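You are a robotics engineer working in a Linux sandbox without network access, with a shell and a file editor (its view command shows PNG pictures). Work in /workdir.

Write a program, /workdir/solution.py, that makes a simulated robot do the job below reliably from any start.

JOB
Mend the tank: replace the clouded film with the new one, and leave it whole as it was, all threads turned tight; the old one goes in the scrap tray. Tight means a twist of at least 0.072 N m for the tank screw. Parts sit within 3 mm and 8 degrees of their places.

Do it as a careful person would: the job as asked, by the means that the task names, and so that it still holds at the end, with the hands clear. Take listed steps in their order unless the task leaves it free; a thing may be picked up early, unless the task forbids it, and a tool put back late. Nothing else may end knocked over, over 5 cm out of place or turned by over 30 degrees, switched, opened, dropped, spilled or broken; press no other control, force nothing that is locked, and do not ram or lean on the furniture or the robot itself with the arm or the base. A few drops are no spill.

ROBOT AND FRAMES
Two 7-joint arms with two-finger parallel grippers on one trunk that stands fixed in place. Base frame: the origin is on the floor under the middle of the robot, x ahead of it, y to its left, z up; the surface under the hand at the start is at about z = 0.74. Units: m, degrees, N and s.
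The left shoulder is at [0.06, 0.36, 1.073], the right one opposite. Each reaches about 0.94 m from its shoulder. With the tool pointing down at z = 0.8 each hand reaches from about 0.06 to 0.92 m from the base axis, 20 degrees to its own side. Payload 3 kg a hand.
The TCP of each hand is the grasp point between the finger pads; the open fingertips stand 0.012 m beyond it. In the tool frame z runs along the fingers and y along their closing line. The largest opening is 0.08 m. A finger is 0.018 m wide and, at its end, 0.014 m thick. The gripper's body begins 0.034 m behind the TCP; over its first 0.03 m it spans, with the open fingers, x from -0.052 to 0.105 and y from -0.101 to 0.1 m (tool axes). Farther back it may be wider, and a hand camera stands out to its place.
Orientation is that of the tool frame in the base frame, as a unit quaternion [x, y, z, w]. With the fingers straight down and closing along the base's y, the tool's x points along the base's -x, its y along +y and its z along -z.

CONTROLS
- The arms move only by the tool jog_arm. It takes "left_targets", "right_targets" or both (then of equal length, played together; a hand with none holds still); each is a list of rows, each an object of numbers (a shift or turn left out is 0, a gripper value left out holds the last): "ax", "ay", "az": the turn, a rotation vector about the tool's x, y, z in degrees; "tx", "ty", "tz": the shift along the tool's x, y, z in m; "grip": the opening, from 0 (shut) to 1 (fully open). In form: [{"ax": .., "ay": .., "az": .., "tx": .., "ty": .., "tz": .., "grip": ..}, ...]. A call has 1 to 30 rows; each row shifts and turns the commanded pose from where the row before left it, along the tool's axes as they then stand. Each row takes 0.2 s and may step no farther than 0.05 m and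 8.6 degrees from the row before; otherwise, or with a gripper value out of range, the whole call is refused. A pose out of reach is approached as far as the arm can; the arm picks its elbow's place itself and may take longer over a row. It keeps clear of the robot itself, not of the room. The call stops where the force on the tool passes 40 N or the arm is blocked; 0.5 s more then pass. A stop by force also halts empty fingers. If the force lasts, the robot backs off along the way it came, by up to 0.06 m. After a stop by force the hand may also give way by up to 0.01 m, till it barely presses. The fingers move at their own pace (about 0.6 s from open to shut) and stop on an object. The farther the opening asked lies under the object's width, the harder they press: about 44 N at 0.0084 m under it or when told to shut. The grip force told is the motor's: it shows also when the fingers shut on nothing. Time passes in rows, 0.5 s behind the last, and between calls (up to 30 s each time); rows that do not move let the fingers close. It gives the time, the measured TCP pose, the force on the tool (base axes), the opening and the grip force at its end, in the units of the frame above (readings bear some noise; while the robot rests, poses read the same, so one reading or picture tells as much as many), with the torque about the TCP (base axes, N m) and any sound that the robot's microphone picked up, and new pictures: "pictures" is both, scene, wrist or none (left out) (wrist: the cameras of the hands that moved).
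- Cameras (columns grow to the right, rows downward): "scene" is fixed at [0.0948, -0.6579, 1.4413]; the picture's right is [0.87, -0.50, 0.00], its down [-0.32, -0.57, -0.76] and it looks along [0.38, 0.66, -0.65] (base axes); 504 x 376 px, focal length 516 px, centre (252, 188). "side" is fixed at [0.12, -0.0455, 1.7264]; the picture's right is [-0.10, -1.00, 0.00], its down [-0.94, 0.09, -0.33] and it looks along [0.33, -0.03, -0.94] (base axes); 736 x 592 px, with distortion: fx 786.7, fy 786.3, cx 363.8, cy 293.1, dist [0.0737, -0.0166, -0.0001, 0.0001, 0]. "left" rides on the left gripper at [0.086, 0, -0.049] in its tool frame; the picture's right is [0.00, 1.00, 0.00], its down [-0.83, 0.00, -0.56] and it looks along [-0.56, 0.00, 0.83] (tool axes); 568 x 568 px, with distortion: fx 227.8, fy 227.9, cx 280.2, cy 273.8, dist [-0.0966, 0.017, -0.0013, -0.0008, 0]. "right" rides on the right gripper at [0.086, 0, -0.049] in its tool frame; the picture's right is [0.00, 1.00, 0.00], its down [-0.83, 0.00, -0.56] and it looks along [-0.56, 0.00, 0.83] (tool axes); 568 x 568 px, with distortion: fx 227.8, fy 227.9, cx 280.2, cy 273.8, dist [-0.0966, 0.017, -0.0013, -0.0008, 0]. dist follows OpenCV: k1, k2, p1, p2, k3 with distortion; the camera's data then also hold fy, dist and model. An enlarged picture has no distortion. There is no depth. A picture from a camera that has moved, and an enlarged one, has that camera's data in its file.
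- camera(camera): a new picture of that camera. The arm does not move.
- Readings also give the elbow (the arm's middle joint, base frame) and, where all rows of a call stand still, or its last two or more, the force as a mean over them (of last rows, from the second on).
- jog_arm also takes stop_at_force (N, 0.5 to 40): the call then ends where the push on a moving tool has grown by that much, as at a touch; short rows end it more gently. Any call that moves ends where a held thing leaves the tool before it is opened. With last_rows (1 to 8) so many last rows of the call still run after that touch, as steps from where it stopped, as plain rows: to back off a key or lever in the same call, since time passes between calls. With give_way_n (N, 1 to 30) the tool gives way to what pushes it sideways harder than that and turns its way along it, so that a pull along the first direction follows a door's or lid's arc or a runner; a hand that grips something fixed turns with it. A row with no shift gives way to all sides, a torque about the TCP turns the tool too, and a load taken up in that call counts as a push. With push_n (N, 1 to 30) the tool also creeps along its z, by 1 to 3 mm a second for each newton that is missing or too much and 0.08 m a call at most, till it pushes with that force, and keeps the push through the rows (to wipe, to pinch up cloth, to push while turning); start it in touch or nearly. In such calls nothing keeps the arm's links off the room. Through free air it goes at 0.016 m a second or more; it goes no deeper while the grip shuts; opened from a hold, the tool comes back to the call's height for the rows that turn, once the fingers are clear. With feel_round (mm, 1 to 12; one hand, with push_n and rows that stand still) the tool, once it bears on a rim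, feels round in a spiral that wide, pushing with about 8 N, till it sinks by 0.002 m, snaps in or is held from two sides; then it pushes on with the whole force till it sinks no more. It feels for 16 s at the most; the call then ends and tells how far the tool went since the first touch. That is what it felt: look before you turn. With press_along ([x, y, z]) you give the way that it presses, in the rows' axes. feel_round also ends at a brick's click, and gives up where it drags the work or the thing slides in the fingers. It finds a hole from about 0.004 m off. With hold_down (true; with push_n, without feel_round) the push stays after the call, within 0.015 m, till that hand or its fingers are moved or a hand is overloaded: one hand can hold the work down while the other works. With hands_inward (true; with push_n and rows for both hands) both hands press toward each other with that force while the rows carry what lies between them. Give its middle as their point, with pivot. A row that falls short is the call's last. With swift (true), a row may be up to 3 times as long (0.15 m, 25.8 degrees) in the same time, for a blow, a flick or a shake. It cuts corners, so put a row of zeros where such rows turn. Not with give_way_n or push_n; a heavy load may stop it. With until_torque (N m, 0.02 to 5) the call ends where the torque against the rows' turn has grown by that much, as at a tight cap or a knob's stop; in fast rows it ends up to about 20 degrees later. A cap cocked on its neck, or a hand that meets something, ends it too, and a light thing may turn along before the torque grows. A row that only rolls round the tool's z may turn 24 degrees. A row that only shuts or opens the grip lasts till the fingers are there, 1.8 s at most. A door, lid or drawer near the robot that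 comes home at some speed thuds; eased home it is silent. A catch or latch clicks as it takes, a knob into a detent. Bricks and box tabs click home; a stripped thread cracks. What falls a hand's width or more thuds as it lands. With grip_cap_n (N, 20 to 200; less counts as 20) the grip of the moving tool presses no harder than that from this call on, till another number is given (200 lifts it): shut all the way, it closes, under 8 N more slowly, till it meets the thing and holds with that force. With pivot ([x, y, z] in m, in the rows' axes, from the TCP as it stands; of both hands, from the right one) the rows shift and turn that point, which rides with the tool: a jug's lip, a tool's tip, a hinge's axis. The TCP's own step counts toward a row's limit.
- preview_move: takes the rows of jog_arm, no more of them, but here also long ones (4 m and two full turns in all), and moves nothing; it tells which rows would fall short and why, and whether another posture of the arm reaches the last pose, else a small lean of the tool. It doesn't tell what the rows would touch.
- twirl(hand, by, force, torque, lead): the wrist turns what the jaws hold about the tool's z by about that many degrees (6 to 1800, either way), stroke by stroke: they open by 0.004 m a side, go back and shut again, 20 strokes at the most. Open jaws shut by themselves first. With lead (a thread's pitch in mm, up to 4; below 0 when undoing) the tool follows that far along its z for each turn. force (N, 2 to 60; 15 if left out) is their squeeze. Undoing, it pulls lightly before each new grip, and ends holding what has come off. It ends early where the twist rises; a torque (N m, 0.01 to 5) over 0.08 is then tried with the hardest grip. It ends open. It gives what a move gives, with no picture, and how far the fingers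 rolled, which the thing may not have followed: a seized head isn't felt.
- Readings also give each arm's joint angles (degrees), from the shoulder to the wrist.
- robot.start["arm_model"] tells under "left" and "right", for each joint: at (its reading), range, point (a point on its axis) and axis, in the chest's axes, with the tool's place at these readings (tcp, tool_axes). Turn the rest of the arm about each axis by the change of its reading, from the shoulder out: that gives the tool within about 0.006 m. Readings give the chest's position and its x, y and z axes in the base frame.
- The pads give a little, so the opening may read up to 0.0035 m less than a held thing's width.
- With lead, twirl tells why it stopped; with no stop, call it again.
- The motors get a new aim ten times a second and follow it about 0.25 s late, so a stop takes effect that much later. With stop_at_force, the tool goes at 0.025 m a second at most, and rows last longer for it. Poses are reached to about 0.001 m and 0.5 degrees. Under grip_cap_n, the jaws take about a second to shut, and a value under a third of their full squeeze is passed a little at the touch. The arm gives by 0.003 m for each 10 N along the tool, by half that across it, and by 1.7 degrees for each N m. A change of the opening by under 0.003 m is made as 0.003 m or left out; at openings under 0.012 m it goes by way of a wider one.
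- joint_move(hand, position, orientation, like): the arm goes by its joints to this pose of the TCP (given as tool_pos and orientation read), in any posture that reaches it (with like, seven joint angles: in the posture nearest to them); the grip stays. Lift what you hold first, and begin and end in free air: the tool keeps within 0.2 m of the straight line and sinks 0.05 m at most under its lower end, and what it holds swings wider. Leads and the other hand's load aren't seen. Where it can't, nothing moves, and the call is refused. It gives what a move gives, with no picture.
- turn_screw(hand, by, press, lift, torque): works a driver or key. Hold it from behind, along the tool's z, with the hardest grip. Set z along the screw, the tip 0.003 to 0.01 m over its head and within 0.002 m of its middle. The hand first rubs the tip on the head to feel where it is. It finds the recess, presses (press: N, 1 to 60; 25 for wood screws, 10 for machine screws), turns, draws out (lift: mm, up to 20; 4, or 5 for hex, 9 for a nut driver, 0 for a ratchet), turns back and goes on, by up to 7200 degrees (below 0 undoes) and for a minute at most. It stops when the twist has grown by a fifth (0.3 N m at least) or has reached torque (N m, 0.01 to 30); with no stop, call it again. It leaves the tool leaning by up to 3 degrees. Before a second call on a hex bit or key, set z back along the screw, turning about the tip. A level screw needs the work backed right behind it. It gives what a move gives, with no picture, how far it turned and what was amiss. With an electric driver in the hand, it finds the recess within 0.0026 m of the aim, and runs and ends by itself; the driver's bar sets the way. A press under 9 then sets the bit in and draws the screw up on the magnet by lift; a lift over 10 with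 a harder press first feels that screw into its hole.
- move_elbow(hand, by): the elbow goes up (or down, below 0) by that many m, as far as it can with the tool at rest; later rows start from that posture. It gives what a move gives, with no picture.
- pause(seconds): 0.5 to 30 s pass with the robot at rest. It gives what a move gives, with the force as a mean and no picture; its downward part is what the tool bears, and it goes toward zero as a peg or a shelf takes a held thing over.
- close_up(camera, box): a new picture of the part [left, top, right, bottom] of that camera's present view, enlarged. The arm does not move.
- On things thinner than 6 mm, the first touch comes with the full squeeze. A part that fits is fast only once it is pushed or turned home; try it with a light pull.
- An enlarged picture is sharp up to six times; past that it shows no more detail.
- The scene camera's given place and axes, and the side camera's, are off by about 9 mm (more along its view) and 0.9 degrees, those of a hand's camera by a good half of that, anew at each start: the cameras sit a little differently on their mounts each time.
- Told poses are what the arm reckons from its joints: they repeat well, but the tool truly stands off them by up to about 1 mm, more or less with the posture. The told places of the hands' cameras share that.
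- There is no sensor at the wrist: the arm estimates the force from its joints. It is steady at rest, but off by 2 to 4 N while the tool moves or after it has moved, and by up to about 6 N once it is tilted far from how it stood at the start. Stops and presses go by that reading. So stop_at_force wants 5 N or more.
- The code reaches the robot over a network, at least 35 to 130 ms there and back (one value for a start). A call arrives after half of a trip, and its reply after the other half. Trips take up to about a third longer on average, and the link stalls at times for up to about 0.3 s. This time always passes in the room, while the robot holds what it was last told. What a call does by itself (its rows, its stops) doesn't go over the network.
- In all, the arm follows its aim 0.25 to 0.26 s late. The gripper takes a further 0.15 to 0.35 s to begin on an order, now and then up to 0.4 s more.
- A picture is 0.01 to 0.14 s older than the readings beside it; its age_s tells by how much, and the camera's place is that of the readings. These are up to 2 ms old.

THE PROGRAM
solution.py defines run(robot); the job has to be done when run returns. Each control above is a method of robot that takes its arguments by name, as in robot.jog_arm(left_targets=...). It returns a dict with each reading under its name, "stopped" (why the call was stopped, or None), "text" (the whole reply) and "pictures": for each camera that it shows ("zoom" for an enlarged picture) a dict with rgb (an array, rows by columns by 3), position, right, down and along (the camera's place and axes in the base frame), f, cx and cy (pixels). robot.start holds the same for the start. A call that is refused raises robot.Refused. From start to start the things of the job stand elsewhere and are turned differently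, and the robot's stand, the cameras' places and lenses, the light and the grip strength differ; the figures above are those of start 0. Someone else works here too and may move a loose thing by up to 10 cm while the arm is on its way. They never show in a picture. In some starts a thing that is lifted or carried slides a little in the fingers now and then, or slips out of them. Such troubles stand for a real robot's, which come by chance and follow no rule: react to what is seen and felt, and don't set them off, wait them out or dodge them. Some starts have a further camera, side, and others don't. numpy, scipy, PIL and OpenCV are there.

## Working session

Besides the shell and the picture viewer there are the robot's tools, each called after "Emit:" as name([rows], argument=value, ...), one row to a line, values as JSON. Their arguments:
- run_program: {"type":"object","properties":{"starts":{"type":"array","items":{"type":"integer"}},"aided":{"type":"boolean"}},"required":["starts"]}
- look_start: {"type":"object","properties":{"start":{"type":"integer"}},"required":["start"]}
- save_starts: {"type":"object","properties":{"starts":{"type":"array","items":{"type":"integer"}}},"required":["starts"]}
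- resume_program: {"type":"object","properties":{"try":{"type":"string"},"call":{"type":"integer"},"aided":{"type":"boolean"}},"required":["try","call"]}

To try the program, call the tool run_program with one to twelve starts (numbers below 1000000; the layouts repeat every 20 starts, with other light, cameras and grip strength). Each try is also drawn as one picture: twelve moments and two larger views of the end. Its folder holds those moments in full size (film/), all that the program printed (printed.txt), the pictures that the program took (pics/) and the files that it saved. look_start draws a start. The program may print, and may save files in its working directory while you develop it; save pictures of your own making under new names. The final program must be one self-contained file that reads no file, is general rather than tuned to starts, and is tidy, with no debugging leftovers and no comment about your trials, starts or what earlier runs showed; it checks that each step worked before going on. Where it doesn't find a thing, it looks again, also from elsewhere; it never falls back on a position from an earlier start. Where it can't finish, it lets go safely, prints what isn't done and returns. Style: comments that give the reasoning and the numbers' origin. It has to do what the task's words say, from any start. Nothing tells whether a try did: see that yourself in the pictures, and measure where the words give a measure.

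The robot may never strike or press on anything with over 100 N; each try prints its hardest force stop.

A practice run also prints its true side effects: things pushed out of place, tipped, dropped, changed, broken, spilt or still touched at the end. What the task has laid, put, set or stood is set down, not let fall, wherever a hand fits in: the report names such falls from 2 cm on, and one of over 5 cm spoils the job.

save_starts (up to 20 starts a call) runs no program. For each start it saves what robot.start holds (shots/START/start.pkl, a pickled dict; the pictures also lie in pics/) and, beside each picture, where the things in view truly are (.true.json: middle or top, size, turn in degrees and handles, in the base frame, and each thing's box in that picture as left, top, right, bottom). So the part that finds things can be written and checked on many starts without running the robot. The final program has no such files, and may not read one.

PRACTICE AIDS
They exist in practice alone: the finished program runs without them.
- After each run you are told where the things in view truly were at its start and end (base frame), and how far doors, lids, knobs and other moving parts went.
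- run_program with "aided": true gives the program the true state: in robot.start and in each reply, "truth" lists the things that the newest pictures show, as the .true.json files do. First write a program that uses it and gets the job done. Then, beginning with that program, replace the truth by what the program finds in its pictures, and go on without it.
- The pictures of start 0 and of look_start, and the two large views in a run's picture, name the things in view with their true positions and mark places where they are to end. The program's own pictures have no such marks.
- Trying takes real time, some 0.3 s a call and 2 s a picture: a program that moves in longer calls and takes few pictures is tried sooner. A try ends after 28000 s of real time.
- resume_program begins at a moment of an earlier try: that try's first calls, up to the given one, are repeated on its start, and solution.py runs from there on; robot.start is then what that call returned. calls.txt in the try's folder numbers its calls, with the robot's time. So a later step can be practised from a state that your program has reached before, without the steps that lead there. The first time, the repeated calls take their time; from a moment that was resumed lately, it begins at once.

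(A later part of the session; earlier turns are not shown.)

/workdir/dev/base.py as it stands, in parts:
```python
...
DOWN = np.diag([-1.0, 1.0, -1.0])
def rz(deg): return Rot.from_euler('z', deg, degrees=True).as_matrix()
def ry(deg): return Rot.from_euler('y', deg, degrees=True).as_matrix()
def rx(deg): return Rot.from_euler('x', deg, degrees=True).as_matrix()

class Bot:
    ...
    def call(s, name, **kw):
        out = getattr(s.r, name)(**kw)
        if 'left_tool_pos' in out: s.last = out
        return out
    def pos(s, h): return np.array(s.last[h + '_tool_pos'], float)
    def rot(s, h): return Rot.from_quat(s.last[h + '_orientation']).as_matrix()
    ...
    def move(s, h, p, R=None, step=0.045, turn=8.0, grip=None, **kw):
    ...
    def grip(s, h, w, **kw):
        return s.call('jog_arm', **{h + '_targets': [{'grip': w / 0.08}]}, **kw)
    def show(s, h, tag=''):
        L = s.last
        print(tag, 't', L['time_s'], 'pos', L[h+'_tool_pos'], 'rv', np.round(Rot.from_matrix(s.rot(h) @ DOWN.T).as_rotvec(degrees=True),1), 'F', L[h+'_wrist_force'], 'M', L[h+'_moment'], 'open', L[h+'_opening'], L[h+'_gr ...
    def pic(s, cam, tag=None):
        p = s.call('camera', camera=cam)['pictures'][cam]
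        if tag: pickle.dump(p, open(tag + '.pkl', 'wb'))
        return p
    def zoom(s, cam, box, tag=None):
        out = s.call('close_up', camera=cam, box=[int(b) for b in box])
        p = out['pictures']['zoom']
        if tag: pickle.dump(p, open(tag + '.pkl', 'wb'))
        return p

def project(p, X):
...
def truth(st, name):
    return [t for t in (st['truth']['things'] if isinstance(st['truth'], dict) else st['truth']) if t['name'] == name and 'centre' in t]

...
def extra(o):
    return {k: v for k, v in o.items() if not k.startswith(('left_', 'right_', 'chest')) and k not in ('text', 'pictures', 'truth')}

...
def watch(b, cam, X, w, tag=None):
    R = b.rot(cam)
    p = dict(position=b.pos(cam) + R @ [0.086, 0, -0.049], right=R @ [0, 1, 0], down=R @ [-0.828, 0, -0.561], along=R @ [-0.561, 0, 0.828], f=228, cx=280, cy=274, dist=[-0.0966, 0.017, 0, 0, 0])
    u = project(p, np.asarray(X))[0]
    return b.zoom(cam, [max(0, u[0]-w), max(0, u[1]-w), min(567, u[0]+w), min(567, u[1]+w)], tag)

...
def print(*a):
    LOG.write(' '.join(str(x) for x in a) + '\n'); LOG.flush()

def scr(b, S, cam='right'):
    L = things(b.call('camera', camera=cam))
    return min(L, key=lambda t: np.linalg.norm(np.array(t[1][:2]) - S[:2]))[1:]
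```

```bash
cd /workdir; cat runs/005*/log.txt | sed -e "s/, \"right joints allow.*//" | cut -c1-190 | grep -v ^back
```

```text
down t 7.6 pos [0.4822, -0.125, 0.7991] rv [ 0.3  0.1 -0.2] F [-1.0, 2.5, -0.7] M [-0.28, -0.06, 0.18] open 0.0155 0.0 J [15.4, 21.1, 11.8, 139.6, -11.5, 20.0, 37.4] stop None
turned t 10.6 pos [0.483, -0.1246, 0.7997] rv [   0.2    0.4 -179.8] F [0.8, 3.8, 3.1] M [-0.28, -0.16, 0.1] open 0.0079 25.8 J [-20.0, 30.0, 43.1, 136.6, -45.9, 28.1, -118.9] stop None
0 ([0.483, -0.125, 0.781], 87.0, 0, [0.771, 0.79]) {'stopped': None, 'time_s': 13.7
turned t 17.0 pos [0.4823, -0.1251, 0.7997] rv [  -0.    -0.4 -179.7] F [1.7, 2.4, 2.5] M [-0.36, 0.17, 0.15] open 0.0075 32.2 J [-21.0, 30.4, 44.3, 136.4, -47.0, 29.2, -118.2] stop None
1 ([0.482, -0.125, 0.781], -93.0, 0, [0.772, 0.791]) {'stopped': None, 'time_s': 20.1
turned t 23.2 pos [0.4818, -0.1251, 0.7994] rv [   0.4   -0.2 -179.4] F [1.0, 0.8, 2.9] M [-0.17, 0.16, 0.19] open 0.0079 33.3 J [-20.8, 30.3, 44.0, 136.6, -47.2, 28.7, -118.2] stop None
2 ([0.482, -0.125, 0.782], 87.0, 0, [0.772, 0.791]) {'stopped': None, 'time_s': 26.1
turned t 29.2 pos [0.4819, -0.1253, 0.799] rv [  -0.    -0.4 -179.8] F [0.0, 1.1, -0.1] M [-0.13, 0.02, 0.08] open 0.0079 33.6 J [-20.8, 30.4, 44.0, 136.5, -47.1, 29.0, -118.0] stop None
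3 ([0.483, -0.125, 0.782], -94.0, 0, [0.773, 0.792]) {'stopped': None, 'time_s': 32.1
turned t 35.1 pos [0.4822, -0.1249, 0.7993] rv [  -0.2   -0.4 -179.2] F [-0.3, -0.3, 1.6] M [0.0, -0.13, 0.08] open 0.0079 33.1 J [-20.7, 30.4, 44.0, 136.4, -46.7, 29.1, -118.8] stop None
4 ([0.482, -0.125, 0.782], 87.0, 0, [0.773, 0.792]) {'stopped': None, 'time_s': 37.9
turned t 40.9 pos [0.482, -0.125, 0.7987] rv [  -0.    -0.4 -179.7] F [-0.1, 2.5, -0.4] M [-0.09, 0.01, 0.11] open 0.0079 33.4 J [-20.3, 30.3, 43.6, 136.4, -46.7, 28.8, -118.3] stop None
5 ([0.483, -0.125, 0.783], -94.0, 0, [0.773, 0.792]) {'stopped': None, 'time_s': 44.1
turned t 47.2 pos [0.482, -0.1253, 0.7993] rv [  -0.    -0.  -179.7] F [-1.8, 1.3, -1.7] M [-0.15, -0.26, 0.1] open 0.0079 33.4 J [-20.5, 30.2, 43.7, 136.6, -46.4, 28.7, -118.5] stop None
6 ([0.482, -0.125, 0.783], 86.0, 0, [0.774, 0.793]) {'stopped': None, 'time_s': 50.3
turned t 53.5 pos [0.4824, -0.1253, 0.7993] rv [  -0.2    0.4 -179.7] F [-0.5, -0.6, 3.8] M [0.02, -0.09, 0.2] open 0.0078 33.2 J [-21.6, 30.8, 44.7, 136.5, -47.3, 29.0, -118.2] stop None
7 ([0.483, -0.125, 0.784], -96.0, 0, [0.774, 0.793]) {'stopped': None, 'time_s': 56.7
turned t 59.8 pos [0.4824, -0.1249, 0.7989] rv [  -0.4   -0.2 -179.5] F [-1.1, 0.1, 1.6] M [-0.07, -0.24, 0.13] open 0.0078 33.1 J [-21.1, 30.6, 44.3, 136.3, -46.8, 29.2, -118.6] stop None
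8 ([0.482, -0.125, 0.784], 82.0, 0, [0.774, 0.793]) {'stopped': None, 'time_s': 62.7
turned t 65.8 pos [0.4822, -0.1251, 0.7989] rv [  -0.    -0.2 -179.5] F [-0.6, 1.8, 1.8] M [-0.22, -0.17, 0.11] open 0.0079 33.3 J [-21.0, 30.5, 44.1, 136.4, -47.0, 29.0, -118.3] stop None
9 ([0.483, -0.125, 0.784], -98.0, 0, [0.774, 0.793]) {'stopped': None, 'time_s': 68.7
turned t 71.8 pos [0.482, -0.125, 0.7987] rv [   0.2   -0.4 -179.8] F [1.0, 2.8, -0.4] M [-0.2, 0.04, 0.2] open 0.0079 33.2 J [-20.7, 30.4, 43.8, 136.5, -47.2, 28.9, -117.9] stop None
10 ([0.483, -0.125, 0.784], 82.0, 0, [0.774, 0.793]) {'stopped': None, 'time_s': 74.7
turned t 77.8 pos [0.4822, -0.1249, 0.7987] rv [  -0.    -0.2 -179.5] F [0.3, 2.5, 0.0] M [-0.22, 0.03, 0.22] open 0.0079 32.8 J [-20.9, 30.6, 44.1, 136.4, -47.2, 29.0, -118.1] stop None
11 ([0.482, -0.125, 0.784], -98.0, 0, [0.774, 0.793]) {'stopped': None, 'time_s': 80.9
turned t 84.0 pos [0.4821, -0.1246, 0.799] rv [  -0.5   -0.2 -179.5] F [-0.4, 0.8, 1.7] M [-0.12, -0.15, 0.02] open 0.0079 33.5 J [-21.8, 31.1, 44.9, 136.2, -47.5, 29.7, -118.1] stop None
12 ([0.483, -0.125, 0.784], 81.0, 0, [0.774, 0.793]) {'stopped': None, 'time_s': 87.0
turned t 90.0 pos [0.4818, -0.1249, 0.7991] rv [   0.2   -0.4 -179.4] F [0.4, 1.1, 0.2] M [-0.2, -0.01, 0.09] open 0.0079 33.3 J [-21.3, 30.7, 44.5, 136.4, -47.9, 29.3, -117.7] stop None
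13 ([0.483, -0.125, 0.784], -99.0, 0, [0.774, 0.793]) {'stopped': None, 'time_s': 93.0
turned t 96.4 pos [0.4822, -0.1246, 0.7988] rv [   0.2   -0.4 -179.7] F [1.6, 1.5, -2.1] M [-0.22, 0.16, 0.2] open 0.0079 33.4 J [-21.2, 30.8, 44.4, 136.3, -47.8, 29.2, -117.5] stop None
14 ([0.482, -0.125, 0.784], 81.0, 0, [0.774, 0.793]) {'stopped': None, 'time_s': 99.3
turned t 102.5 pos [0.4823, -0.1253, 0.7986] rv [  -0.    -0.4 -179.3] F [-1.6, -0.5, -0.9] M [0.06, 0.06, 0.1] open 0.0079 33.6 J [-21.2, 30.8, 44.4, 136.3, -47.7, 29.4, -118.0] stop None
15 ([0.483, -0.126, 0.784], -99.0, 0, [0.774, 0.793]) {'stopped': None, 'time_s': 105.4
turned t 108.5 pos [0.4825, -0.1251, 0.7983] rv [  -0.4   -0.  -179.8] F [-1.7, 0.2, 9.8] M [-0.12, 0.07, 0.02] open 0.0079 33.8 J [-21.3, 30.9, 44.5, 136.3, -47.2, 29.3, -118.0] stop None
16 ([0.482, -0.125, 0.784], 81.0, 0, [0.774, 0.793]) {'stopped': None, 'time_s': 111.6
turned t 114.8 pos [0.4824, -0.1252, 0.7992] rv [   0.2   -0.2 -179.7] F [1.4, 1.5, 0.2] M [-0.25, 0.13, 0.15] open 0.0082 25.7 J [-21.9, 31.0, 45.0, 136.3, -48.1, 29.4, -117.6] stop None
17 ([0.483, -0.125, 0.784], -94.0, 0, [0.774, 0.793]) {'stopped': None, 'time_s': 117.8
grip t 119.1 pos [0.4825, -0.1249, 0.7986] rv [ 0.2 -0.1  0.2] F [0.6, 1.0, 0.8] M [-0.12, 0.0, 0.24] open 0.0083 25.3 J [15.0, 21.2, 12.1, 139.5, -12.4, 20.0, 37.9] stop None
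pull t 120.3 pos [0.4825, -0.125, 0.8008] rv [ 0.2 -0.1  0.2] F [-0.7, 0.5, 1.3] M [-0.11, -0.21, 0.15] open 0.0082 25.3 J [14.9, 20.9, 12.2, 139.6, -12.2, 20.2, 37.7] stop None
([0.483, -0.125, 0.786], -94.0, 0, [0.776, 0.795]) {'stopped': None, 'time_s': 120.3
pull t 121.5 pos [0.4821, -0.1249, 0.8022] rv [0.2 0.  0.2] F [-1.0, 0.4, 0.9] M [-0.07, -0.25, 0.06] open 0.0082 25.4 J [14.9, 20.6, 12.3, 139.7, -12.1, 20.4, 37.6] stop None
([0.482, -0.125, 0.787], -94.0, 0, [0.778, 0.797]) {'stopped': None, 'time_s': 121.5
pull t 122.6 pos [0.4823, -0.125, 0.8044] rv [ 0.2 -0.1  0.2] F [0.9, 2.1, 0.5] M [-0.26, 0.02, 0.06] open 0.0082 25.8 J [14.7, 20.3, 12.5, 139.8, -11.9, 20.7, 37.5] stop None
([0.482, -0.125, 0.789], -94.0, 0, [0.78, 0.799]) {'stopped': None, 'time_s': 122.6
pull t 123.8 pos [0.4823, -0.1248, 0.8066] rv [ 0.2 -0.1  0.1] F [0.2, 1.7, -1.3] M [-0.29, -0.07, 0.04] open 0.0082 25.2 J [14.6, 20.0, 12.7, 139.8, -11.7, 20.9, 37.4] stop None
([0.482, -0.125, 0.791], -94.0, 0, [0.782, 0.801]) {'stopped': None, 'time_s': 123.8
```

```bash
cd /workdir; tail -16 runs/005_start0/calls.txt | tr '\n' ';'; cat > dev/e4.py <<'E'
def run(robot):
    b = Bot(robot); h = 'right'
    S = np.array([0.483, -0.125, 0.786])
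    b.show(h, 'start')
    b.call('jog_arm', right_targets=[{'az': -20}] * 6)
    for i in range(11):
        o = b.call('jog_arm', right_targets=[{'grip': 0.085}] + [{'az': 20}] * 9); b.show(h, 'turned')
        o = b.call('jog_arm', right_targets=[{'grip': 0.2}] + [{'az': -20}] * 9)
        print(i, scr(b, S) if i in (0, 1, 6) or i > 7 else '', [k for k in extra(o)][3:])
    for g in (0.04, 0.04, 0, 0):
        o = b.call('jog_arm', right_targets=[{'grip': g}] + [{'az': 5}] * 12); b.show(h, 'turned'); print(extra(o))
        o = b.call('jog_arm', right_targets=[{'grip': 0.2}] + [{'az': -20}] * 3)
        print(g, scr(b, S))
    watch(b, h, S + [0, 0, 0.005], 60)
E
cat dev/base.py dev/e4.py > solution.py
```

```text
55 111.6 s jog_arm;56 111.7 s camera;57 114.8 s jog_arm;58 117.8 s jog_arm;59 117.9 s camera;60 118.1 s close_up;61 119.1 s jog_arm;62 120.3 s jog_arm;63 120.4 s camera;64 121.5 s jog_arm;65 121.6 s camera;66 122.6 s jog_arm;67 122.8 s camera;68 123.8 s jog_arm;69 123.9 s camera;70 124.1 s close_up;
```

Emit:
resume_program(try="runs/005_start0", call=41, aided=true)

```text
start 0: the program ran to its end; ended at 175 s after 42 calls; force stops 0; side effects: none; picture: runs/006_start0/film.png
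truly, at the start (base frame, m): film middle [0.438, 0.14, 0.765], turned 82.0 degrees; blue clamp ring middle [0.53, -0.075, 0.782], turned -90.0 degrees; tank screw middle [0.483, -0.025, 0.78], turned -90.0 degrees; tank screw middle [0.483, -0.125, 0.78], turned -90.0 degrees; tank screw middle [0.577, -0.025, 0.78], turned -90.0 degrees; tank screw middle [0.577, -0.125, 0.78], turned -90.0 degrees; clouded film middle [0.53, -0.075, 0.783], turned -90.0 degrees; scrap tray top [0.5, -0.305, 0.753], turned 90.0 degrees; scrap tray middle [0.5, -0.305, 0.76], turned -90.0 degrees; stubby screwdriver middle [0.335, -0.242, 0.797], turned 95.0 degrees; teal work t-shirt middle [0.799, 0.315, 0.781], its own corners (two of the hem, then the upper outer ends) [[0.843, 0.451, 0.742], [0.817, 0.315, 0.741], [0.722, 0.401, 0.743], [0.878, 0.385, 0.741]], the middle of its top edge [0.79, 0.176, 0.749], 13% lying open; resin tank body middle [0.53, -0.075, 0.769], turned -90.0 degrees; resin tank leaflet middle [0.747, -0.097, 0.873], turned -92.0 degrees; resin tank parts board middle [0.46, -0.075, 0.759], turned -90.0 degrees; folded teal t-shirt middle [0.477, 0.441, 0.769], turned -89.0 degrees; folded teal t-shirt middle [0.494, 0.446, 0.749], turned -91.0 degrees
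truly, at the end (base frame, m): film middle [0.439, 0.14, 0.765], turned 82.0 degrees; blue clamp ring middle [0.53, -0.075, 0.782], turned -90.0 degrees; tank screw middle [0.483, -0.025, 0.78], turned -90.0 degrees; tank screw middle [0.483, -0.125, 0.78], turned -130.0 degrees; tank screw middle [0.577, -0.025, 0.78], turned -90.0 degrees; tank screw middle [0.577, -0.125, 0.78], turned -90.0 degrees; clouded film middle [0.53, -0.075, 0.783], turned -90.0 degrees; scrap tray top [0.5, -0.305, 0.753], turned 90.0 degrees; resin tank body middle [0.53, -0.075, 0.769], turned -90.0 degrees; resin tank parts board middle [0.46, -0.075, 0.759], turned -90.0 degrees; scrap tray middle [0.5, -0.305, 0.76], turned -90.0 degrees; stubby screwdriver middle [0.335, -0.242, 0.797], turned 95.0 degrees; folded teal t-shirt middle [0.477, 0.441, 0.769], turned -89.0 degrees; resin tank leaflet middle [0.747, -0.097, 0.873], turned -92.0 degrees; folded teal t-shirt middle [0.494, 0.446, 0.749], turned -91.0 degrees; teal work t-shirt middle [0.799, 0.315, 0.781], its own corners (two of the hem, then the upper outer ends) [[0.843, 0.451, 0.742], [0.817, 0.315, 0.741], [0.722, 0.401, 0.743], [0.878, 0.385, 0.741]], the middle of its top edge [0.79, 0.176, 0.749], 13% lying open
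```

```bash
cd /workdir; cat runs/006*/log.txt | sed -e "s/, \"right joints allow.*//" | cut -c1-190 | grep -v ^back
```

```text
start t 81.0 pos [0.4822, -0.1251, 0.7984] rv [-0.1 -0.2 -0.1] F [0.4, 0.7, -1.3] M [-0.24, -0.04, 0.24] open 0.0159 0.1 J [14.8, 21.3, 12.2, 139.6, -13.6, 19.9, 39.1] stop None
turned t 86.0 pos [0.4825, -0.1252, 0.7989] rv [  0.    0.1 -60.3] F [1.3, 1.2, 0.3] M [-0.1, 0.11, 0.18] open 0.0078 29.1 J [27.7, 20.6, 1.2, 139.7, -1.1, 19.7, 90.0] stop None
0 ([0.483, -0.125, 0.783], 81.0, 0, [0.774, 0.793]) []
turned t 92.3 pos [0.4826, -0.1254, 0.7985] rv [  0.1  -0.2 -60.3] F [-0.2, 2.5, -0.2] M [-0.23, -0.15, 0.15] open 0.0078 29.2 J [29.1, 20.6, 0.0, 139.9, -0.3, 19.3, 89.6] stop None
1 ([0.483, -0.126, 0.783], -99.0, 0, [0.773, 0.792]) []
turned t 98.8 pos [0.4824, -0.1255, 0.7982] rv [ -0.1   0.1 -60.3] F [1.4, 1.2, -0.6] M [-0.33, 0.08, 0.11] open 0.0078 29.4 J [27.1, 20.7, 1.7, 139.6, -1.7, 19.8, 90.6] stop None
2  []
turned t 104.9 pos [0.4824, -0.1258, 0.7983] rv [  0.2   0.  -60.5] F [0.1, 0.3, 0.9] M [0.02, -0.03, 0.22] open 0.0078 29.5 J [28.1, 20.7, 0.8, 139.9, -0.4, 19.3, 89.8] stop None
3  []
turned t 111.5 pos [0.4826, -0.1254, 0.798] rv [  0.1  -0.1 -60. ] F [0.5, 2.3, -0.3] M [-0.18, -0.02, 0.24] open 0.0078 29.9 J [28.8, 20.7, 0.2, 139.8, -0.2, 19.3, 89.2] stop None
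4  []
turned t 118.5 pos [0.4826, -0.1256, 0.7982] rv [ -0.1   0.  -60.7] F [-3.4, 1.1, 0.1] M [-0.36, -0.19, 0.19] open 0.0078 29.7 J [28.0, 20.7, 0.9, 139.6, -1.1, 19.8, 90.4] stop None
5  []
turned t 124.9 pos [0.4828, -0.1254, 0.7983] rv [  0.1   0.1 -60.3] F [-0.4, 0.8, -0.7] M [-0.02, 0.04, 0.17] open 0.0079 30.4 J [28.7, 20.7, 0.3, 139.7, 0.0, 19.6, 89.3] stop None
6 ([0.483, -0.125, 0.781], 80.0, 0, [0.771, 0.79]) []
turned t 130.9 pos [0.4829, -0.1252, 0.7989] rv [  0.2   0.  -60.3] F [0.1, 1.7, -1.0] M [-0.27, 0.04, 0.17] open 0.0075 27.9 J [29.0, 20.6, 0.0, 139.8, 0.2, 19.4, 89.2] stop None
7  []
turned t 136.7 pos [0.4827, -0.1255, 0.7991] rv [  0.   -0.1 -60.3] F [0.1, 1.8, 1.8] M [-0.19, -0.03, 0.22] open 0.0075 29.8 J [27.7, 20.6, 1.1, 139.8, -1.5, 19.5, 90.4] stop None
8 ([0.483, -0.125, 0.78], -123.0, 0, [0.771, 0.79]) []
turned t 143.1 pos [0.4826, -0.1252, 0.799] rv [  0.1  -0.1 -60.3] F [-0.1, 0.8, 0.0] M [-0.09, 0.1, 0.1] open 0.0075 30.7 J [28.1, 20.6, 0.8, 139.8, -0.9, 19.6, 90.0] stop None
9 ([0.483, -0.125, 0.78], -123.0, 0, [0.771, 0.79]) []
turned t 149.6 pos [0.4826, -0.125, 0.799] rv [  0.   -0.1 -60.3] F [3.3, 2.4, -0.3] M [-0.14, 0.09, -0.01] open 0.0074 30.7 J [28.9, 20.6, 0.2, 139.8, -0.5, 19.5, 89.7] stop None
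10 ([0.483, -0.125, 0.78], -124.0, 0, [0.771, 0.79]) []
turned t 156.3 pos [0.4827, -0.125, 0.799] rv [ 0.1 -0.1 59.8] F [-1.1, 0.7, 0.8] M [-0.14, -0.35, 0.11] open 0.0079 22.7 J [2.2, 22.9, 23.2, 138.9, -24.2, 21.5, -13.4] stop None
{'stopped': None, 'time_s': 156.3
0.04 ([0.483, -0.125, 0.78], -124.0, 0, [0.771, 0.79])
turned t 161.7 pos [0.4826, -0.1248, 0.7991] rv [ 0.1 -0.1 59.9] F [-0.1, 0.9, 0.2] M [-0.15, 0.0, 0.09] open 0.0077 35.8 J [1.4, 23.1, 24.0, 138.7, -25.1, 21.8, -12.8] stop None
{'stopped': None, 'time_s': 161.7
0.04 ([0.483, -0.125, 0.78], -125.0, 0, [0.771, 0.79])
turned t 167.4 pos [0.4825, -0.125, 0.7991] rv [ 0.  -0.1 60. ] F [-0.2, -0.7, -0.3] M [-0.04, -0.06, 0.23] open 0.0073 43.8 J [2.0, 22.9, 23.4, 138.8, -24.5, 21.8, -13.3] stop None
{'stopped': None, 'time_s': 167.4
0 ([0.483, -0.125, 0.78], -130.0, 0, [0.771, 0.79])
turned t 172.9 pos [0.4824, -0.1246, 0.7991] rv [ 0.1  0.  60. ] F [1.6, 3.3, 0.0] M [-0.19, 0.04, 0.15] open 0.0073 44.5 J [2.6, 22.8, 22.9, 138.8, -23.8, 21.7, -13.8] stop None
{'stopped': None, 'time_s': 172.9
0 ([0.483, -0.125, 0.78], -130.0, 0, [0.771, 0.79])
```

```bash
cd /workdir; ls runs; grep -h "^{" runs/006*/log.txt | cut -c1-300; tail -22 runs/006_start0/calls.txt | tr '\n' ';'; cat dev/base.py | wc -l
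```

```text
002_start0
003_start0
004_start0
005_start0
006_start0
{'stopped': None, 'time_s': 156.3, "right joints allow a turn about the tool's z of": [190.0, -220.0]}
{'stopped': None, 'time_s': 161.7, "right joints allow a turn about the tool's z of": [190.0, -220.0]}
{'stopped': None, 'time_s': 167.4, "right joints allow a turn about the tool's z of": [190.0, -220.0]}
{'stopped': None, 'time_s': 172.9, "right joints allow a turn about the tool's z of": [190.0, -220.0]}
62 136.7 s jog_arm;63 139.8 s jog_arm;64 139.9 s camera;65 143.1 s jog_arm;66 146.2 s jog_arm;67 146.3 s camera;68 149.6 s jog_arm;69 152.6 s jog_arm;70 152.7 s camera;71 156.3 s jog_arm;72 158.2 s jog_arm;73 158.3 s camera;74 161.7 s jog_arm;75 163.6 s jog_arm;76 163.7 s camera;77 167.4 s jog_arm;78 169.3 s jog_arm;79 169.4 s camera;80 172.9 s jog_arm;81 174.7 s jog_arm;82 174.8 s camera;83 175.0 s close_up;105
```

```bash
cd /workdir; python3 - <<'E'
s=open('dev/base.py').read()
s=s.replace("not k.startswith(('left_', 'right_', 'chest'))","not k.startswith(('left', 'right', 'chest', 'stopped in'))")
s=s.replace("'stop', L['stopped'])","'stop', str(L['stopped'])[:70])")
open('dev/base.py','w').write(s)
E
cat > dev/e5.py <<'E'
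def run(robot):
    b = Bot(robot); h = 'right'
    S = np.array([0.483, -0.125, 0.786])
    def yaw(): return np.degrees(np.arctan2(*(b.rot(h) @ DOWN.T)[[1, 0], 0]))
    for g in (0.2, 0.085, 0.0):
        for thr in (0.03, 0.06, 0.1, 0.15, 0.22, 0.3):
            d = yaw() - 110
            b.call('jog_arm', right_targets=[{'grip': 0.2}] + [{'az': d / 4}] * 4 + [{'az': 5}] * 2 + [{'grip': g}])
            y0 = yaw(); m0 = b.last['right_moment'][2]
            o = b.call('jog_arm', right_targets=[{'az': 3}] * 10, until_torque=thr)
            print(g, thr, 'rolled %.1f' % (y0 - yaw()), m0, b.last['right_moment'][2], b.last['right_grasp_force'], str(o['stopped'])[:100], list(extra(o))[2:])
            if not o['stopped']: break
    b.grip(h, 0.016)
    print(scr(b, S))
    for tq, f in ((0.08, 15), (0.12, 30), (0.25, 44)):
        o = b.call('twirl', hand=h, by=120, force=f, torque=tq, lead=0.8); b.show(h); print(extra(o)); print(scr(b, S))
E
cat dev/base.py dev/e5.py > solution.py
```

```text
(no output)
```

Emit:
resume_program(try="runs/006_start0", call=82, aided=true)

```text
start 0: the program ran to its end; ended at 286 s after 34 calls; force stops 0; side effects: none; picture: runs/007_start0/film.png
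truly, at the start (base frame, m): film middle [0.438, 0.14, 0.765], turned 82.0 degrees; blue clamp ring middle [0.53, -0.075, 0.782], turned -90.0 degrees; tank screw middle [0.483, -0.025, 0.78], turned -90.0 degrees; tank screw middle [0.483, -0.125, 0.78], turned -90.0 degrees; tank screw middle [0.577, -0.025, 0.78], turned -90.0 degrees; tank screw middle [0.577, -0.125, 0.78], turned -90.0 degrees; clouded film middle [0.53, -0.075, 0.783], turned -90.0 degrees; scrap tray top [0.5, -0.305, 0.753], turned 90.0 degrees; scrap tray middle [0.5, -0.305, 0.76], turned -90.0 degrees; stubby screwdriver middle [0.335, -0.242, 0.797], turned 95.0 degrees; teal work t-shirt middle [0.799, 0.315, 0.781], its own corners (two of the hem, then the upper outer ends) [[0.843, 0.451, 0.742], [0.817, 0.315, 0.741], [0.722, 0.401, 0.743], [0.878, 0.385, 0.741]], the middle of its top edge [0.79, 0.176, 0.749], 13% lying open; resin tank body middle [0.53, -0.075, 0.769], turned -90.0 degrees; resin tank leaflet middle [0.747, -0.097, 0.873], turned -92.0 degrees; resin tank parts board middle [0.46, -0.075, 0.759], turned -90.0 degrees; folded teal t-shirt middle [0.477, 0.441, 0.769], turned -89.0 degrees; folded teal t-shirt middle [0.494, 0.446, 0.749], turned -91.0 degrees
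truly, at the end (base frame, m): film middle [0.439, 0.14, 0.765], turned 82.0 degrees; blue clamp ring middle [0.529, -0.076, 0.782], turned -90.0 degrees; tank screw middle [0.482, -0.026, 0.78], turned -90.0 degrees; tank screw middle [0.482, -0.126, 0.78], turned -132.0 degrees; tank screw middle [0.576, -0.026, 0.78], turned -90.0 degrees; tank screw middle [0.576, -0.126, 0.78], turned -90.0 degrees; clouded film middle [0.529, -0.076, 0.783], turned -90.0 degrees; scrap tray top [0.5, -0.305, 0.753], turned 90.0 degrees; resin tank body middle [0.529, -0.076, 0.769], turned -90.0 degrees; resin tank parts board middle [0.46, -0.075, 0.759], turned -90.0 degrees; scrap tray middle [0.5, -0.305, 0.76], turned -90.0 degrees; stubby screwdriver middle [0.334, -0.242, 0.797], turned 95.0 degrees; folded teal t-shirt middle [0.477, 0.441, 0.769], turned -89.0 degrees; resin tank leaflet middle [0.747, -0.097, 0.873], turned -92.0 degrees; folded teal t-shirt middle [0.494, 0.446, 0.749], turned -91.0 degrees; teal work t-shirt middle [0.799, 0.315, 0.781], its own corners (two of the hem, then the upper outer ends) [[0.843, 0.451, 0.742], [0.817, 0.315, 0.741], [0.722, 0.401, 0.743], [0.878, 0.385, 0.741]], the middle of its top edge [0.79, 0.176, 0.749], 13% lying open
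```

```bash
cd /workdir; cat runs/007*/log.txt | cut -c1-260
```

```text
0.2 0.03 rolled 2.4 0.07 0.08 0.0 stopped in row 3 (right hand): the torque grew by the amount asked; the commanded pose is now the me []
0.2 0.06 rolled 14.4 0.09 0.09 0.1 stopped in row 7 (right hand): the torque grew by the amount asked; the commanded pose is now the me []
0.2 0.1 rolled 30.1 0.25 0.19 0.1 None []
0.085 0.03 rolled 1.1 0.25 0.09 29.5 stopped in row 2 (right hand): the torque grew by the amount asked; the commanded pose is now the me []
0.085 0.06 rolled 2.0 0.17 0.04 28.5 stopped in row 3 (right hand): the torque grew by the amount asked; the commanded pose is now the me []
0.085 0.1 rolled 2.4 0.11 0.11 29.1 stopped in row 3 (right hand): the torque grew by the amount asked; the commanded pose is now the me []
0.085 0.15 rolled 3.6 0.06 0.08 30.9 stopped in row 3 (right hand): the torque grew by the amount asked; the commanded pose is now the me []
0.085 0.22 rolled 29.9 0.27 0.21 29.4 None []
0.0 0.03 rolled 0.4 0.23 0.05 44.7 stopped in row 2 (right hand): the torque grew by the amount asked; the commanded pose is now the me []
0.0 0.06 rolled 0.1 0.06 0.12 44.2 stopped in row 2 (right hand): the torque grew by the amount asked; the commanded pose is now the me []
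0.0 0.1 rolled 0.5 0.08 0.14 43.5 stopped in row 2 (right hand): the torque grew by the amount asked; the commanded pose is now the me []
0.0 0.15 rolled 26.2 0.19 -0.04 43.9 stopped in row 10 (right hand): the torque grew by the amount asked; the commanded pose is now the m []
0.0 0.22 rolled 29.8 0.15 0.34 44.1 None []
([0.482, -0.125, 0.78], -131.0, 0, [0.771, 0.79])
 t 253.0 pos [0.4821, -0.125, 0.7993] rv [0.  0.3 7.5] F [0.2, 2.3, 0.5] M [-0.26, -0.06, 0.03] open 0.0152 0.1 J [15.7, 21.1, 11.5, 139.4, -11.6, 20.5, 29.8] stop the twist at the wrist rose to the torque asked for
{'stopped': 'the twist at the wrist rose to the torque asked for', 'time_s': 253.0, 'fingers rolled': 63.0, 'strokes': 3}
([0.482, -0.125, 0.78], -131.0, 0, [0.771, 0.79])
 t 269.4 pos [0.4821, -0.1256, 0.7993] rv [  0.    0.4 -74.3] F [-0.5, 0.1, 1.2] M [-0.07, -0.08, 0.03] open 0.0146 0.0 J [33.8, 20.6, -4.1, 139.7, 5.1, 19.9, 99.5] stop the twist at the wrist rose to the torque asked for
{'stopped': 'the twist at the wrist rose to the torque asked for', 'time_s': 269.4, 'fingers rolled': 64.0, 'strokes': 3}
([0.482, -0.125, 0.78], -131.0, 0, [0.771, 0.79])
 t 285.8 pos [0.4818, -0.1251, 0.7996] rv [ -0.1   0.2 -74.2] F [0.7, -0.4, 0.7] M [0.02, 0.03, 0.24] open 0.0144 0.1 J [51.9, 22.1, -19.7, 139.0, 20.6, 21.5, 88.3] stop None
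{'stopped': None, 'time_s': 285.8, 'fingers rolled': 120.0, 'strokes': 2}
([0.482, -0.126, 0.78], -132.0, 0, [0.771, 0.79])
```

```bash
cd /workdir; cat >> dev/base.py <<'E'

def nominal(b, cam):
    R = b.rot(cam)
    return dict(position=b.pos(cam) + R @ [0.086, 0, -0.049], right=R @ [0, 1, 0], down=R @ [-0.828, 0, -0.561], along=R @ [-0.561, 0, 0.828], f=228, cx=280, cy=274, dist=[-0.0966, 0.017, 0, 0, 0])

def frame(b, cam, X, margin=12):
    u = project(nominal(b, cam), np.asarray(X))
    lo, hi = u.min(0) - margin, u.max(0) + margin
    c, w = (lo + hi) / 2, min(283, (hi - lo).max() / 2)
    c = np.clip(c, w, 567 - w)
    return b.zoom(cam, [c[0]-w, c[1]-w, c[0]+w, c[1]+w])
E
cat > dev/e6.py <<'E'
def run(robot):
    b = Bot(robot)
    def get(n):
        for k in range(2):
            L = truth(robot.start, n)
            if L: return L[0]
    T = np.array(get('blue clamp ring')['centre']) + [0, 0, 0.004]
    F = np.array(get('film')['centre'])
    box = lambda c, a, d: [c + [i*a, j*d, 0] for i in (-1, 1) for j in (-1, 1)]
    for h in ('left', 'right'):
        b.move(h, [0.42, b.pos(h)[1], 1.06], DOWN)
        b.pic(h)
    for h, o, sg in (('right', 'left', 1), ('left', 'right', -1)):
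        b.move(o, [0.38, T[1] + sg * 0.40, 1.05], DOWN)
        for R in (rz(-20 * sg) @ DOWN, rz(60 * sg) @ DOWN, rz(130 * sg) @ DOWN, rz(90 * sg) @ ry(25) @ DOWN, rx(20 * sg) @ DOWN, ry(-15) @ DOWN):
            b.move(h, T - R @ [0, 0, 0.14], R); b.call('pause', seconds=0.5); b.show(h)
            frame(b, h, box(T, 0.056, 0.106))
        if h == 'right':
            b.move(h, T + [0, -0.23, 0.2], DOWN); b.pic(h)
        else:
            b.move(h, F + [0, 0, 0.19], DOWN); frame(b, h, box(F, 0.11, 0.11))
E
cat dev/base.py dev/e6.py > solution.py
```

```text
(no output)
```

Emit:
run_program(starts=[0,1,2,3,8,9], aided=true)

```text
start 0: the program ran to its end; ended at 56 s after 46 calls; force stops 0; side effects: none; picture: runs/008_start0/film.png
truly, at the start (base frame, m): film middle [0.438, 0.14, 0.765], turned 82.0 degrees; blue clamp ring middle [0.53, -0.075, 0.782], turned -90.0 degrees; tank screw middle [0.483, -0.025, 0.78], turned -90.0 degrees; tank screw middle [0.483, -0.125, 0.78], turned -90.0 degrees; tank screw middle [0.577, -0.025, 0.78], turned -90.0 degrees; tank screw middle [0.577, -0.125, 0.78], turned -90.0 degrees; clouded film middle [0.53, -0.075, 0.783], turned -90.0 degrees; scrap tray top [0.5, -0.305, 0.753], turned 90.0 degrees; scrap tray middle [0.5, -0.305, 0.76], turned -90.0 degrees; stubby screwdriver middle [0.335, -0.242, 0.797], turned 95.0 degrees; teal work t-shirt middle [0.799, 0.315, 0.781], its own corners (two of the hem, then the upper outer ends) [[0.843, 0.451, 0.742], [0.817, 0.315, 0.741], [0.722, 0.401, 0.743], [0.878, 0.385, 0.741]], the middle of its top edge [0.79, 0.176, 0.749], 13% lying open; resin tank body middle [0.53, -0.075, 0.769], turned -90.0 degrees; resin tank leaflet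 middle [0.747, -0.097, 0.873], turned -92.0 degrees; resin tank parts board middle [0.46, -0.075, 0.759], turned -90.0 degrees; folded teal t-shirt middle [0.477, 0.441, 0.769], turned -89.0 degrees; folded teal t-shirt middle [0.494, 0.446, 0.749], turned -91.0 degrees
truly, at the end (base frame, m): film middle [0.438, 0.14, 0.765], turned 82.0 degrees; blue clamp ring middle [0.53, -0.075, 0.782], turned -90.0 degrees; tank screw middle [0.483, -0.025, 0.78], turned -90.0 degrees; tank screw middle [0.483, -0.125, 0.78], turned -90.0 degrees; tank screw middle [0.577, -0.025, 0.78], turned -90.0 degrees; tank screw middle [0.577, -0.125, 0.78], turned -90.0 degrees; clouded film middle [0.53, -0.075, 0.783], turned -90.0 degrees; scrap tray top [0.5, -0.305, 0.753], turned 90.0 degrees; resin tank parts board middle [0.46, -0.075, 0.759], turned -90.0 degrees; resin tank body middle [0.53, -0.075, 0.769], turned -90.0 degrees; stubby screwdriver middle [0.335, -0.242, 0.797], turned 95.0 degrees; folded teal t-shirt middle [0.477, 0.441, 0.769], turned -89.0 degrees; scrap tray middle [0.5, -0.305, 0.76], turned -90.0 degrees; folded teal t-shirt middle [0.494, 0.446, 0.749], turned -91.0 degrees; resin tank leaflet middle [0.747, -0.097, 0.873], turned -92.0 degrees; teal work t-shirt middle [0.799, 0.315, 0.781], its own corners (two of the hem, then the upper outer ends) [[0.843, 0.451, 0.742], [0.817, 0.315, 0.741], [0.722, 0.401, 0.743], [0.878, 0.385, 0.741]], the middle of its top edge [0.79, 0.176, 0.749], 13% lying open

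start 1: the program ran to its end; ended at 52 s after 46 calls; force stops 0; side effects: none; picture: runs/008_start1/film.png
truly, at the start (base frame, m): film middle [0.547, 0.228, 0.765], turned -109.0 degrees; blue clamp ring middle [0.63, 0.025, 0.782], turned -90.0 degrees; tank screw middle [0.583, 0.075, 0.78], turned -90.0 degrees; tank screw middle [0.583, -0.025, 0.78], turned -90.0 degrees; tank screw middle [0.677, 0.075, 0.78], turned -90.0 degrees; tank screw middle [0.677, -0.025, 0.78], turned -90.0 degrees; clouded film middle [0.63, 0.025, 0.783], turned -90.0 degrees; scrap tray top [0.6, -0.205, 0.753], turned 90.0 degrees; stubby screwdriver middle [0.435, -0.142, 0.797], turned 95.0 degrees; scrap tray middle [0.6, -0.205, 0.76], turned -90.0 degrees; folded teal t-shirt middle [0.577, 0.541, 0.769], turned -89.0 degrees; resin tank parts board middle [0.56, 0.025, 0.759], turned -90.0 degrees; resin tank body middle [0.63, 0.025, 0.769], turned -90.0 degrees; folded teal t-shirt middle [0.594, 0.546, 0.749], turned -91.0 degrees; teal work t-shirt middle [0.899, 0.415, 0.781], its own corners (two of the hem, then the upper outer ends) [[0.943, 0.551, 0.742], [0.917, 0.415, 0.741], [0.822, 0.501, 0.743], [0.978, 0.485, 0.741]], the middle of its top edge [0.89, 0.276, 0.749], 13% lying open
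truly, at the end (base frame, m): film middle [0.547, 0.228, 0.765], turned -109.0 degrees; blue clamp ring middle [0.63, 0.025, 0.782], turned -90.0 degrees; tank screw middle [0.583, 0.075, 0.78], turned -90.0 degrees; tank screw middle [0.583, -0.025, 0.78], turned -90.0 degrees; tank screw middle [0.677, 0.075, 0.78], turned -90.0 degrees; tank screw middle [0.677, -0.025, 0.78], turned -90.0 degrees; clouded film middle [0.63, 0.025, 0.783], turned -90.0 degrees; scrap tray top [0.6, -0.205, 0.753], turned 90.0 degrees; resin tank parts board middle [0.56, 0.025, 0.759], turned -90.0 degrees; resin tank body middle [0.63, 0.025, 0.769], turned -90.0 degrees; stubby screwdriver middle [0.435, -0.142, 0.797], turned 95.0 degrees; folded teal t-shirt middle [0.577, 0.541, 0.769], turned -89.0 degrees; folded teal t-shirt middle [0.594, 0.546, 0.749], turned -91.0 degrees; scrap tray middle [0.6, -0.205, 0.76], turned -90.0 degrees; resin tank leaflet middle [0.861, -0.025, 0.873], turned -84.0 degrees; teal work t-shirt middle [0.899, 0.415, 0.781], its own corners (two of the hem, then the upper outer ends) [[0.943, 0.551, 0.742], [0.917, 0.415, 0.741], [0.822, 0.501, 0.743], [0.978, 0.485, 0.741]], the middle of its top edge [0.89, 0.276, 0.749], 13% lying open

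start 2: the program ran to its end; ended at 57 s after 46 calls; force stops 0; side effects: none; picture: runs/008_start2/film.png
truly, at the start (base frame, m): film middle [0.421, 0.352, 0.766], turned 176.0 degrees; blue clamp ring middle [0.53, 0.125, 0.782], turned -90.0 degrees; tank screw middle [0.483, 0.175, 0.78], turned -90.0 degrees; tank screw middle [0.483, 0.075, 0.78], turned -90.0 degrees; tank screw middle [0.577, 0.175, 0.78], turned -90.0 degrees; tank screw middle [0.577, 0.075, 0.78], turned -90.0 degrees; clouded film middle [0.53, 0.125, 0.783], turned -90.0 degrees; scrap tray top [0.5, -0.105, 0.753], turned 90.0 degrees; resin tank leaflet middle [0.747, 0.05, 0.873], turned -91.0 degrees; scrap tray middle [0.5, -0.105, 0.76], turned -90.0 degrees; resin tank body middle [0.53, 0.125, 0.769], turned -90.0 degrees; stubby screwdriver middle [0.335, -0.042, 0.797], turned 95.0 degrees; resin tank parts board middle [0.46, 0.125, 0.759], turned -90.0 degrees
truly, at the end (base frame, m): film middle [0.421, 0.352, 0.766], turned 176.0 degrees; blue clamp ring middle [0.53, 0.125, 0.782], turned -90.0 degrees; tank screw middle [0.483, 0.175, 0.78], turned -90.0 degrees; tank screw middle [0.483, 0.075, 0.78], turned -90.0 degrees; tank screw middle [0.577, 0.175, 0.78], turned -90.0 degrees; tank screw middle [0.577, 0.075, 0.78], turned -90.0 degrees; clouded film middle [0.53, 0.125, 0.783], turned -90.0 degrees; scrap tray top [0.5, -0.105, 0.753], turned 90.0 degrees; resin tank parts board middle [0.46, 0.125, 0.759], turned -90.0 degrees; resin tank body middle [0.53, 0.125, 0.769], turned -90.0 degrees; stubby screwdriver middle [0.335, -0.042, 0.797], turned 95.0 degrees; folded teal t-shirt middle [0.476, 0.641, 0.769], turned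 -89.0 degrees; scrap tray middle [0.5, -0.105, 0.76], turned -90.0 degrees; folded teal t-shirt middle [0.493, 0.646, 0.749], turned -91.0 degrees; teal work t-shirt middle [0.799, 0.516, 0.781], its own corners (two of the hem, then the upper outer ends) [[0.843, 0.651, 0.742], [0.817, 0.515, 0.741], [0.722, 0.601, 0.743], [0.877, 0.585, 0.741]], the middle of its top edge [0.79, 0.376, 0.749], 13% lying open

start 3: the program ran to its end; ended at 52 s after 46 calls; force stops 0; side effects: none; picture: runs/008_start3/film.png
truly, at the start (base frame, m): film middle [0.497, 0.114, 0.766], turned -177.0 degrees; blue clamp ring middle [0.53, -0.075, 0.782], turned -90.0 degrees; tank screw middle [0.483, -0.025, 0.78], turned -90.0 degrees; tank screw middle [0.483, -0.125, 0.78], turned -90.0 degrees; tank screw middle [0.577, -0.025, 0.78], turned -90.0 degrees; tank screw middle [0.577, -0.125, 0.78], turned -90.0 degrees; clouded film middle [0.53, -0.075, 0.783], turned -90.0 degrees; scrap tray top [0.5, -0.305, 0.753], turned 90.0 degrees; scrap tray middle [0.5, -0.305, 0.76], turned -90.0 degrees; stubby screwdriver middle [0.335, -0.242, 0.797], turned 95.0 degrees; teal work t-shirt middle [0.799, 0.315, 0.781], its own corners (two of the hem, then the upper outer ends) [[0.843, 0.451, 0.742], [0.817, 0.315, 0.741], [0.722, 0.401, 0.743], [0.878, 0.385, 0.741]], the middle of its top edge [0.79, 0.176, 0.749], 13% lying open; folded teal t-shirt middle [0.477, 0.441, 0.769], turned -89.0 degrees; folded teal t-shirt middle [0.494, 0.446, 0.749], turned -91.0 degrees; resin tank body middle [0.53, -0.075, 0.769], turned -90.0 degrees; resin tank leaflet middle [0.755, -0.067, 0.873], turned -91.0 degrees; resin tank parts board middle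 [0.46, -0.075, 0.759], turned -90.0 degrees
truly, at the end (base frame, m): film middle [0.497, 0.114, 0.766], turned -177.0 degrees; blue clamp ring middle [0.53, -0.075, 0.782], turned -90.0 degrees; tank screw middle [0.483, -0.025, 0.78], turned -90.0 degrees; tank screw middle [0.483, -0.125, 0.78], turned -90.0 degrees; tank screw middle [0.577, -0.025, 0.78], turned -90.0 degrees; tank screw middle [0.577, -0.125, 0.78], turned -90.0 degrees; clouded film middle [0.53, -0.075, 0.783], turned -90.0 degrees; scrap tray top [0.5, -0.305, 0.753], turned 90.0 degrees; resin tank body middle [0.53, -0.075, 0.769], turned -90.0 degrees; resin tank parts board middle [0.46, -0.075, 0.759], turned -90.0 degrees; resin tank leaflet middle [0.755, -0.067, 0.873], turned -91.0 degrees; stubby screwdriver middle [0.335, -0.242, 0.797], turned 95.0 degrees; scrap tray middle [0.5, -0.305, 0.76], turned -90.0 degrees; folded teal t-shirt middle [0.477, 0.441, 0.769], turned -89.0 degrees; folded teal t-shirt middle [0.494, 0.446, 0.749], turned -91.0 degrees; teal work t-shirt middle [0.799, 0.315, 0.781], its own corners (two of the hem, then the upper outer ends) [[0.843, 0.451, 0.742], [0.817, 0.315, 0.741], [0.722, 0.401, 0.743], [0.878, 0.385, 0.741]], the middle of its top edge [0.79, 0.176, 0.749], 13% lying open

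start 8: the program ran to its end; ended at 57 s after 46 calls; force stops 0; side effects: none; picture: runs/008_start8/film.png
truly, at the start (base frame, m): film middle [0.55, 0.309, 0.764], turned -1.0 degrees; blue clamp ring middle [0.63, 0.025, 0.782], turned -90.0 degrees; tank screw middle [0.583, 0.075, 0.78], turned -90.0 degrees; tank screw middle [0.583, -0.025, 0.78], turned -90.0 degrees; tank screw middle [0.677, 0.075, 0.78], turned -90.0 degrees; tank screw middle [0.677, -0.025, 0.78], turned -90.0 degrees; clouded film middle [0.63, 0.025, 0.783], turned -90.0 degrees; scrap tray top [0.6, -0.205, 0.753], turned 90.0 degrees; folded teal t-shirt middle [0.576, 0.541, 0.769], turned -89.0 degrees; folded teal t-shirt middle [0.593, 0.546, 0.749], turned -91.0 degrees; scrap tray middle [0.6, -0.205, 0.76], turned -90.0 degrees; stubby screwdriver middle [0.435, -0.142, 0.797], turned 95.0 degrees; teal work t-shirt middle [0.899, 0.416, 0.781], its own corners (two of the hem, then the upper outer ends) [[0.943, 0.551, 0.742], [0.917, 0.415, 0.741], [0.822, 0.502, 0.743], [0.977, 0.485, 0.741]], the middle of its top edge [0.89, 0.276, 0.749], 13% lying open; resin tank body middle [0.63, 0.025, 0.769], turned -90.0 degrees; resin tank parts board middle [0.56, 0.025, 0.759], turned -90.0 degrees; resin tank leaflet middle [0.862, 0.038, 0.873], turned -89.0 degrees
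truly, at the end (base frame, m): film middle [0.55, 0.309, 0.764], turned -1.0 degrees; blue clamp ring middle [0.63, 0.025, 0.782], turned -90.0 degrees; tank screw middle [0.583, 0.075, 0.78], turned -90.0 degrees; tank screw middle [0.583, -0.025, 0.78], turned -90.0 degrees; tank screw middle [0.677, 0.075, 0.78], turned -90.0 degrees; tank screw middle [0.677, -0.025, 0.78], turned -90.0 degrees; clouded film middle [0.63, 0.025, 0.783], turned -90.0 degrees; scrap tray top [0.6, -0.205, 0.753], turned 90.0 degrees; folded teal t-shirt middle [0.576, 0.541, 0.769], turned -89.0 degrees; folded teal t-shirt middle [0.593, 0.546, 0.749], turned -91.0 degrees; stubby screwdriver middle [0.435, -0.142, 0.797], turned 95.0 degrees; resin tank parts board middle [0.56, 0.025, 0.759], turned -90.0 degrees; resin tank body middle [0.63, 0.025, 0.769], turned -90.0 degrees; teal work t-shirt middle [0.899, 0.416, 0.781], its own corners (two of the hem, then the upper outer ends) [[0.943, 0.551, 0.742], [0.917, 0.415, 0.741], [0.822, 0.502, 0.743], [0.977, 0.485, 0.741]], the middle of its top edge [0.89, 0.276, 0.749], 13% lying open; scrap tray middle [0.6, -0.205, 0.76], turned -90.0 degrees; resin tank leaflet middle [0.862, 0.038, 0.873], turned -89.0 degrees

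start 9: the program ran to its end; ended at 53 s after 46 calls; force stops 0; side effects: none; picture: runs/008_start9/film.png
truly, at the start (base frame, m): film middle [0.507, 0.319, 0.766], turned 76.0 degrees; blue clamp ring middle [0.63, 0.125, 0.782], turned -90.0 degrees; tank screw middle [0.583, 0.175, 0.78], turned -90.0 degrees; tank screw middle [0.583, 0.075, 0.78], turned -90.0 degrees; tank screw middle [0.677, 0.175, 0.78], turned -90.0 degrees; tank screw middle [0.677, 0.075, 0.78], turned -90.0 degrees; clouded film middle [0.63, 0.125, 0.783], turned -90.0 degrees; scrap tray top [0.6, -0.105, 0.753], turned 90.0 degrees; stubby screwdriver middle [0.435, -0.042, 0.797], turned 95.0 degrees; scrap tray middle [0.6, -0.105, 0.76], turned -90.0 degrees; resin tank parts board middle [0.56, 0.125, 0.759], turned -90.0 degrees; resin tank body middle [0.63, 0.125, 0.769], turned -90.0 degrees; folded teal t-shirt middle [0.576, 0.641, 0.769], turned -89.0 degrees; folded teal t-shirt middle [0.593, 0.646, 0.749], turned -91.0 degrees; resin tank leaflet middle [0.857, 0.104, 0.873], turned -95.0 degrees
truly, at the end (base frame, m): film middle [0.507, 0.319, 0.766], turned 76.0 degrees; blue clamp ring middle [0.63, 0.125, 0.782], turned -90.0 degrees; tank screw middle [0.583, 0.175, 0.78], turned -90.0 degrees; tank screw middle [0.583, 0.075, 0.78], turned -90.0 degrees; tank screw middle [0.677, 0.175, 0.78], turned -90.0 degrees; tank screw middle [0.677, 0.075, 0.78], turned -90.0 degrees; clouded film middle [0.63, 0.125, 0.783], turned -90.0 degrees; scrap tray top [0.6, -0.105, 0.753], turned 90.0 degrees; resin tank parts board middle [0.56, 0.125, 0.759], turned -90.0 degrees; resin tank body middle [0.63, 0.125, 0.769], turned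 -90.0 degrees; scrap tray middle [0.6, -0.105, 0.76], turned -90.0 degrees; stubby screwdriver middle [0.435, -0.042, 0.797], turned 95.0 degrees; folded teal t-shirt middle [0.576, 0.641, 0.769], turned -89.0 degrees; folded teal t-shirt middle [0.593, 0.646, 0.749], turned -91.0 degrees; resin tank leaflet middle [0.857, 0.104, 0.873], turned -95.0 degrees
```

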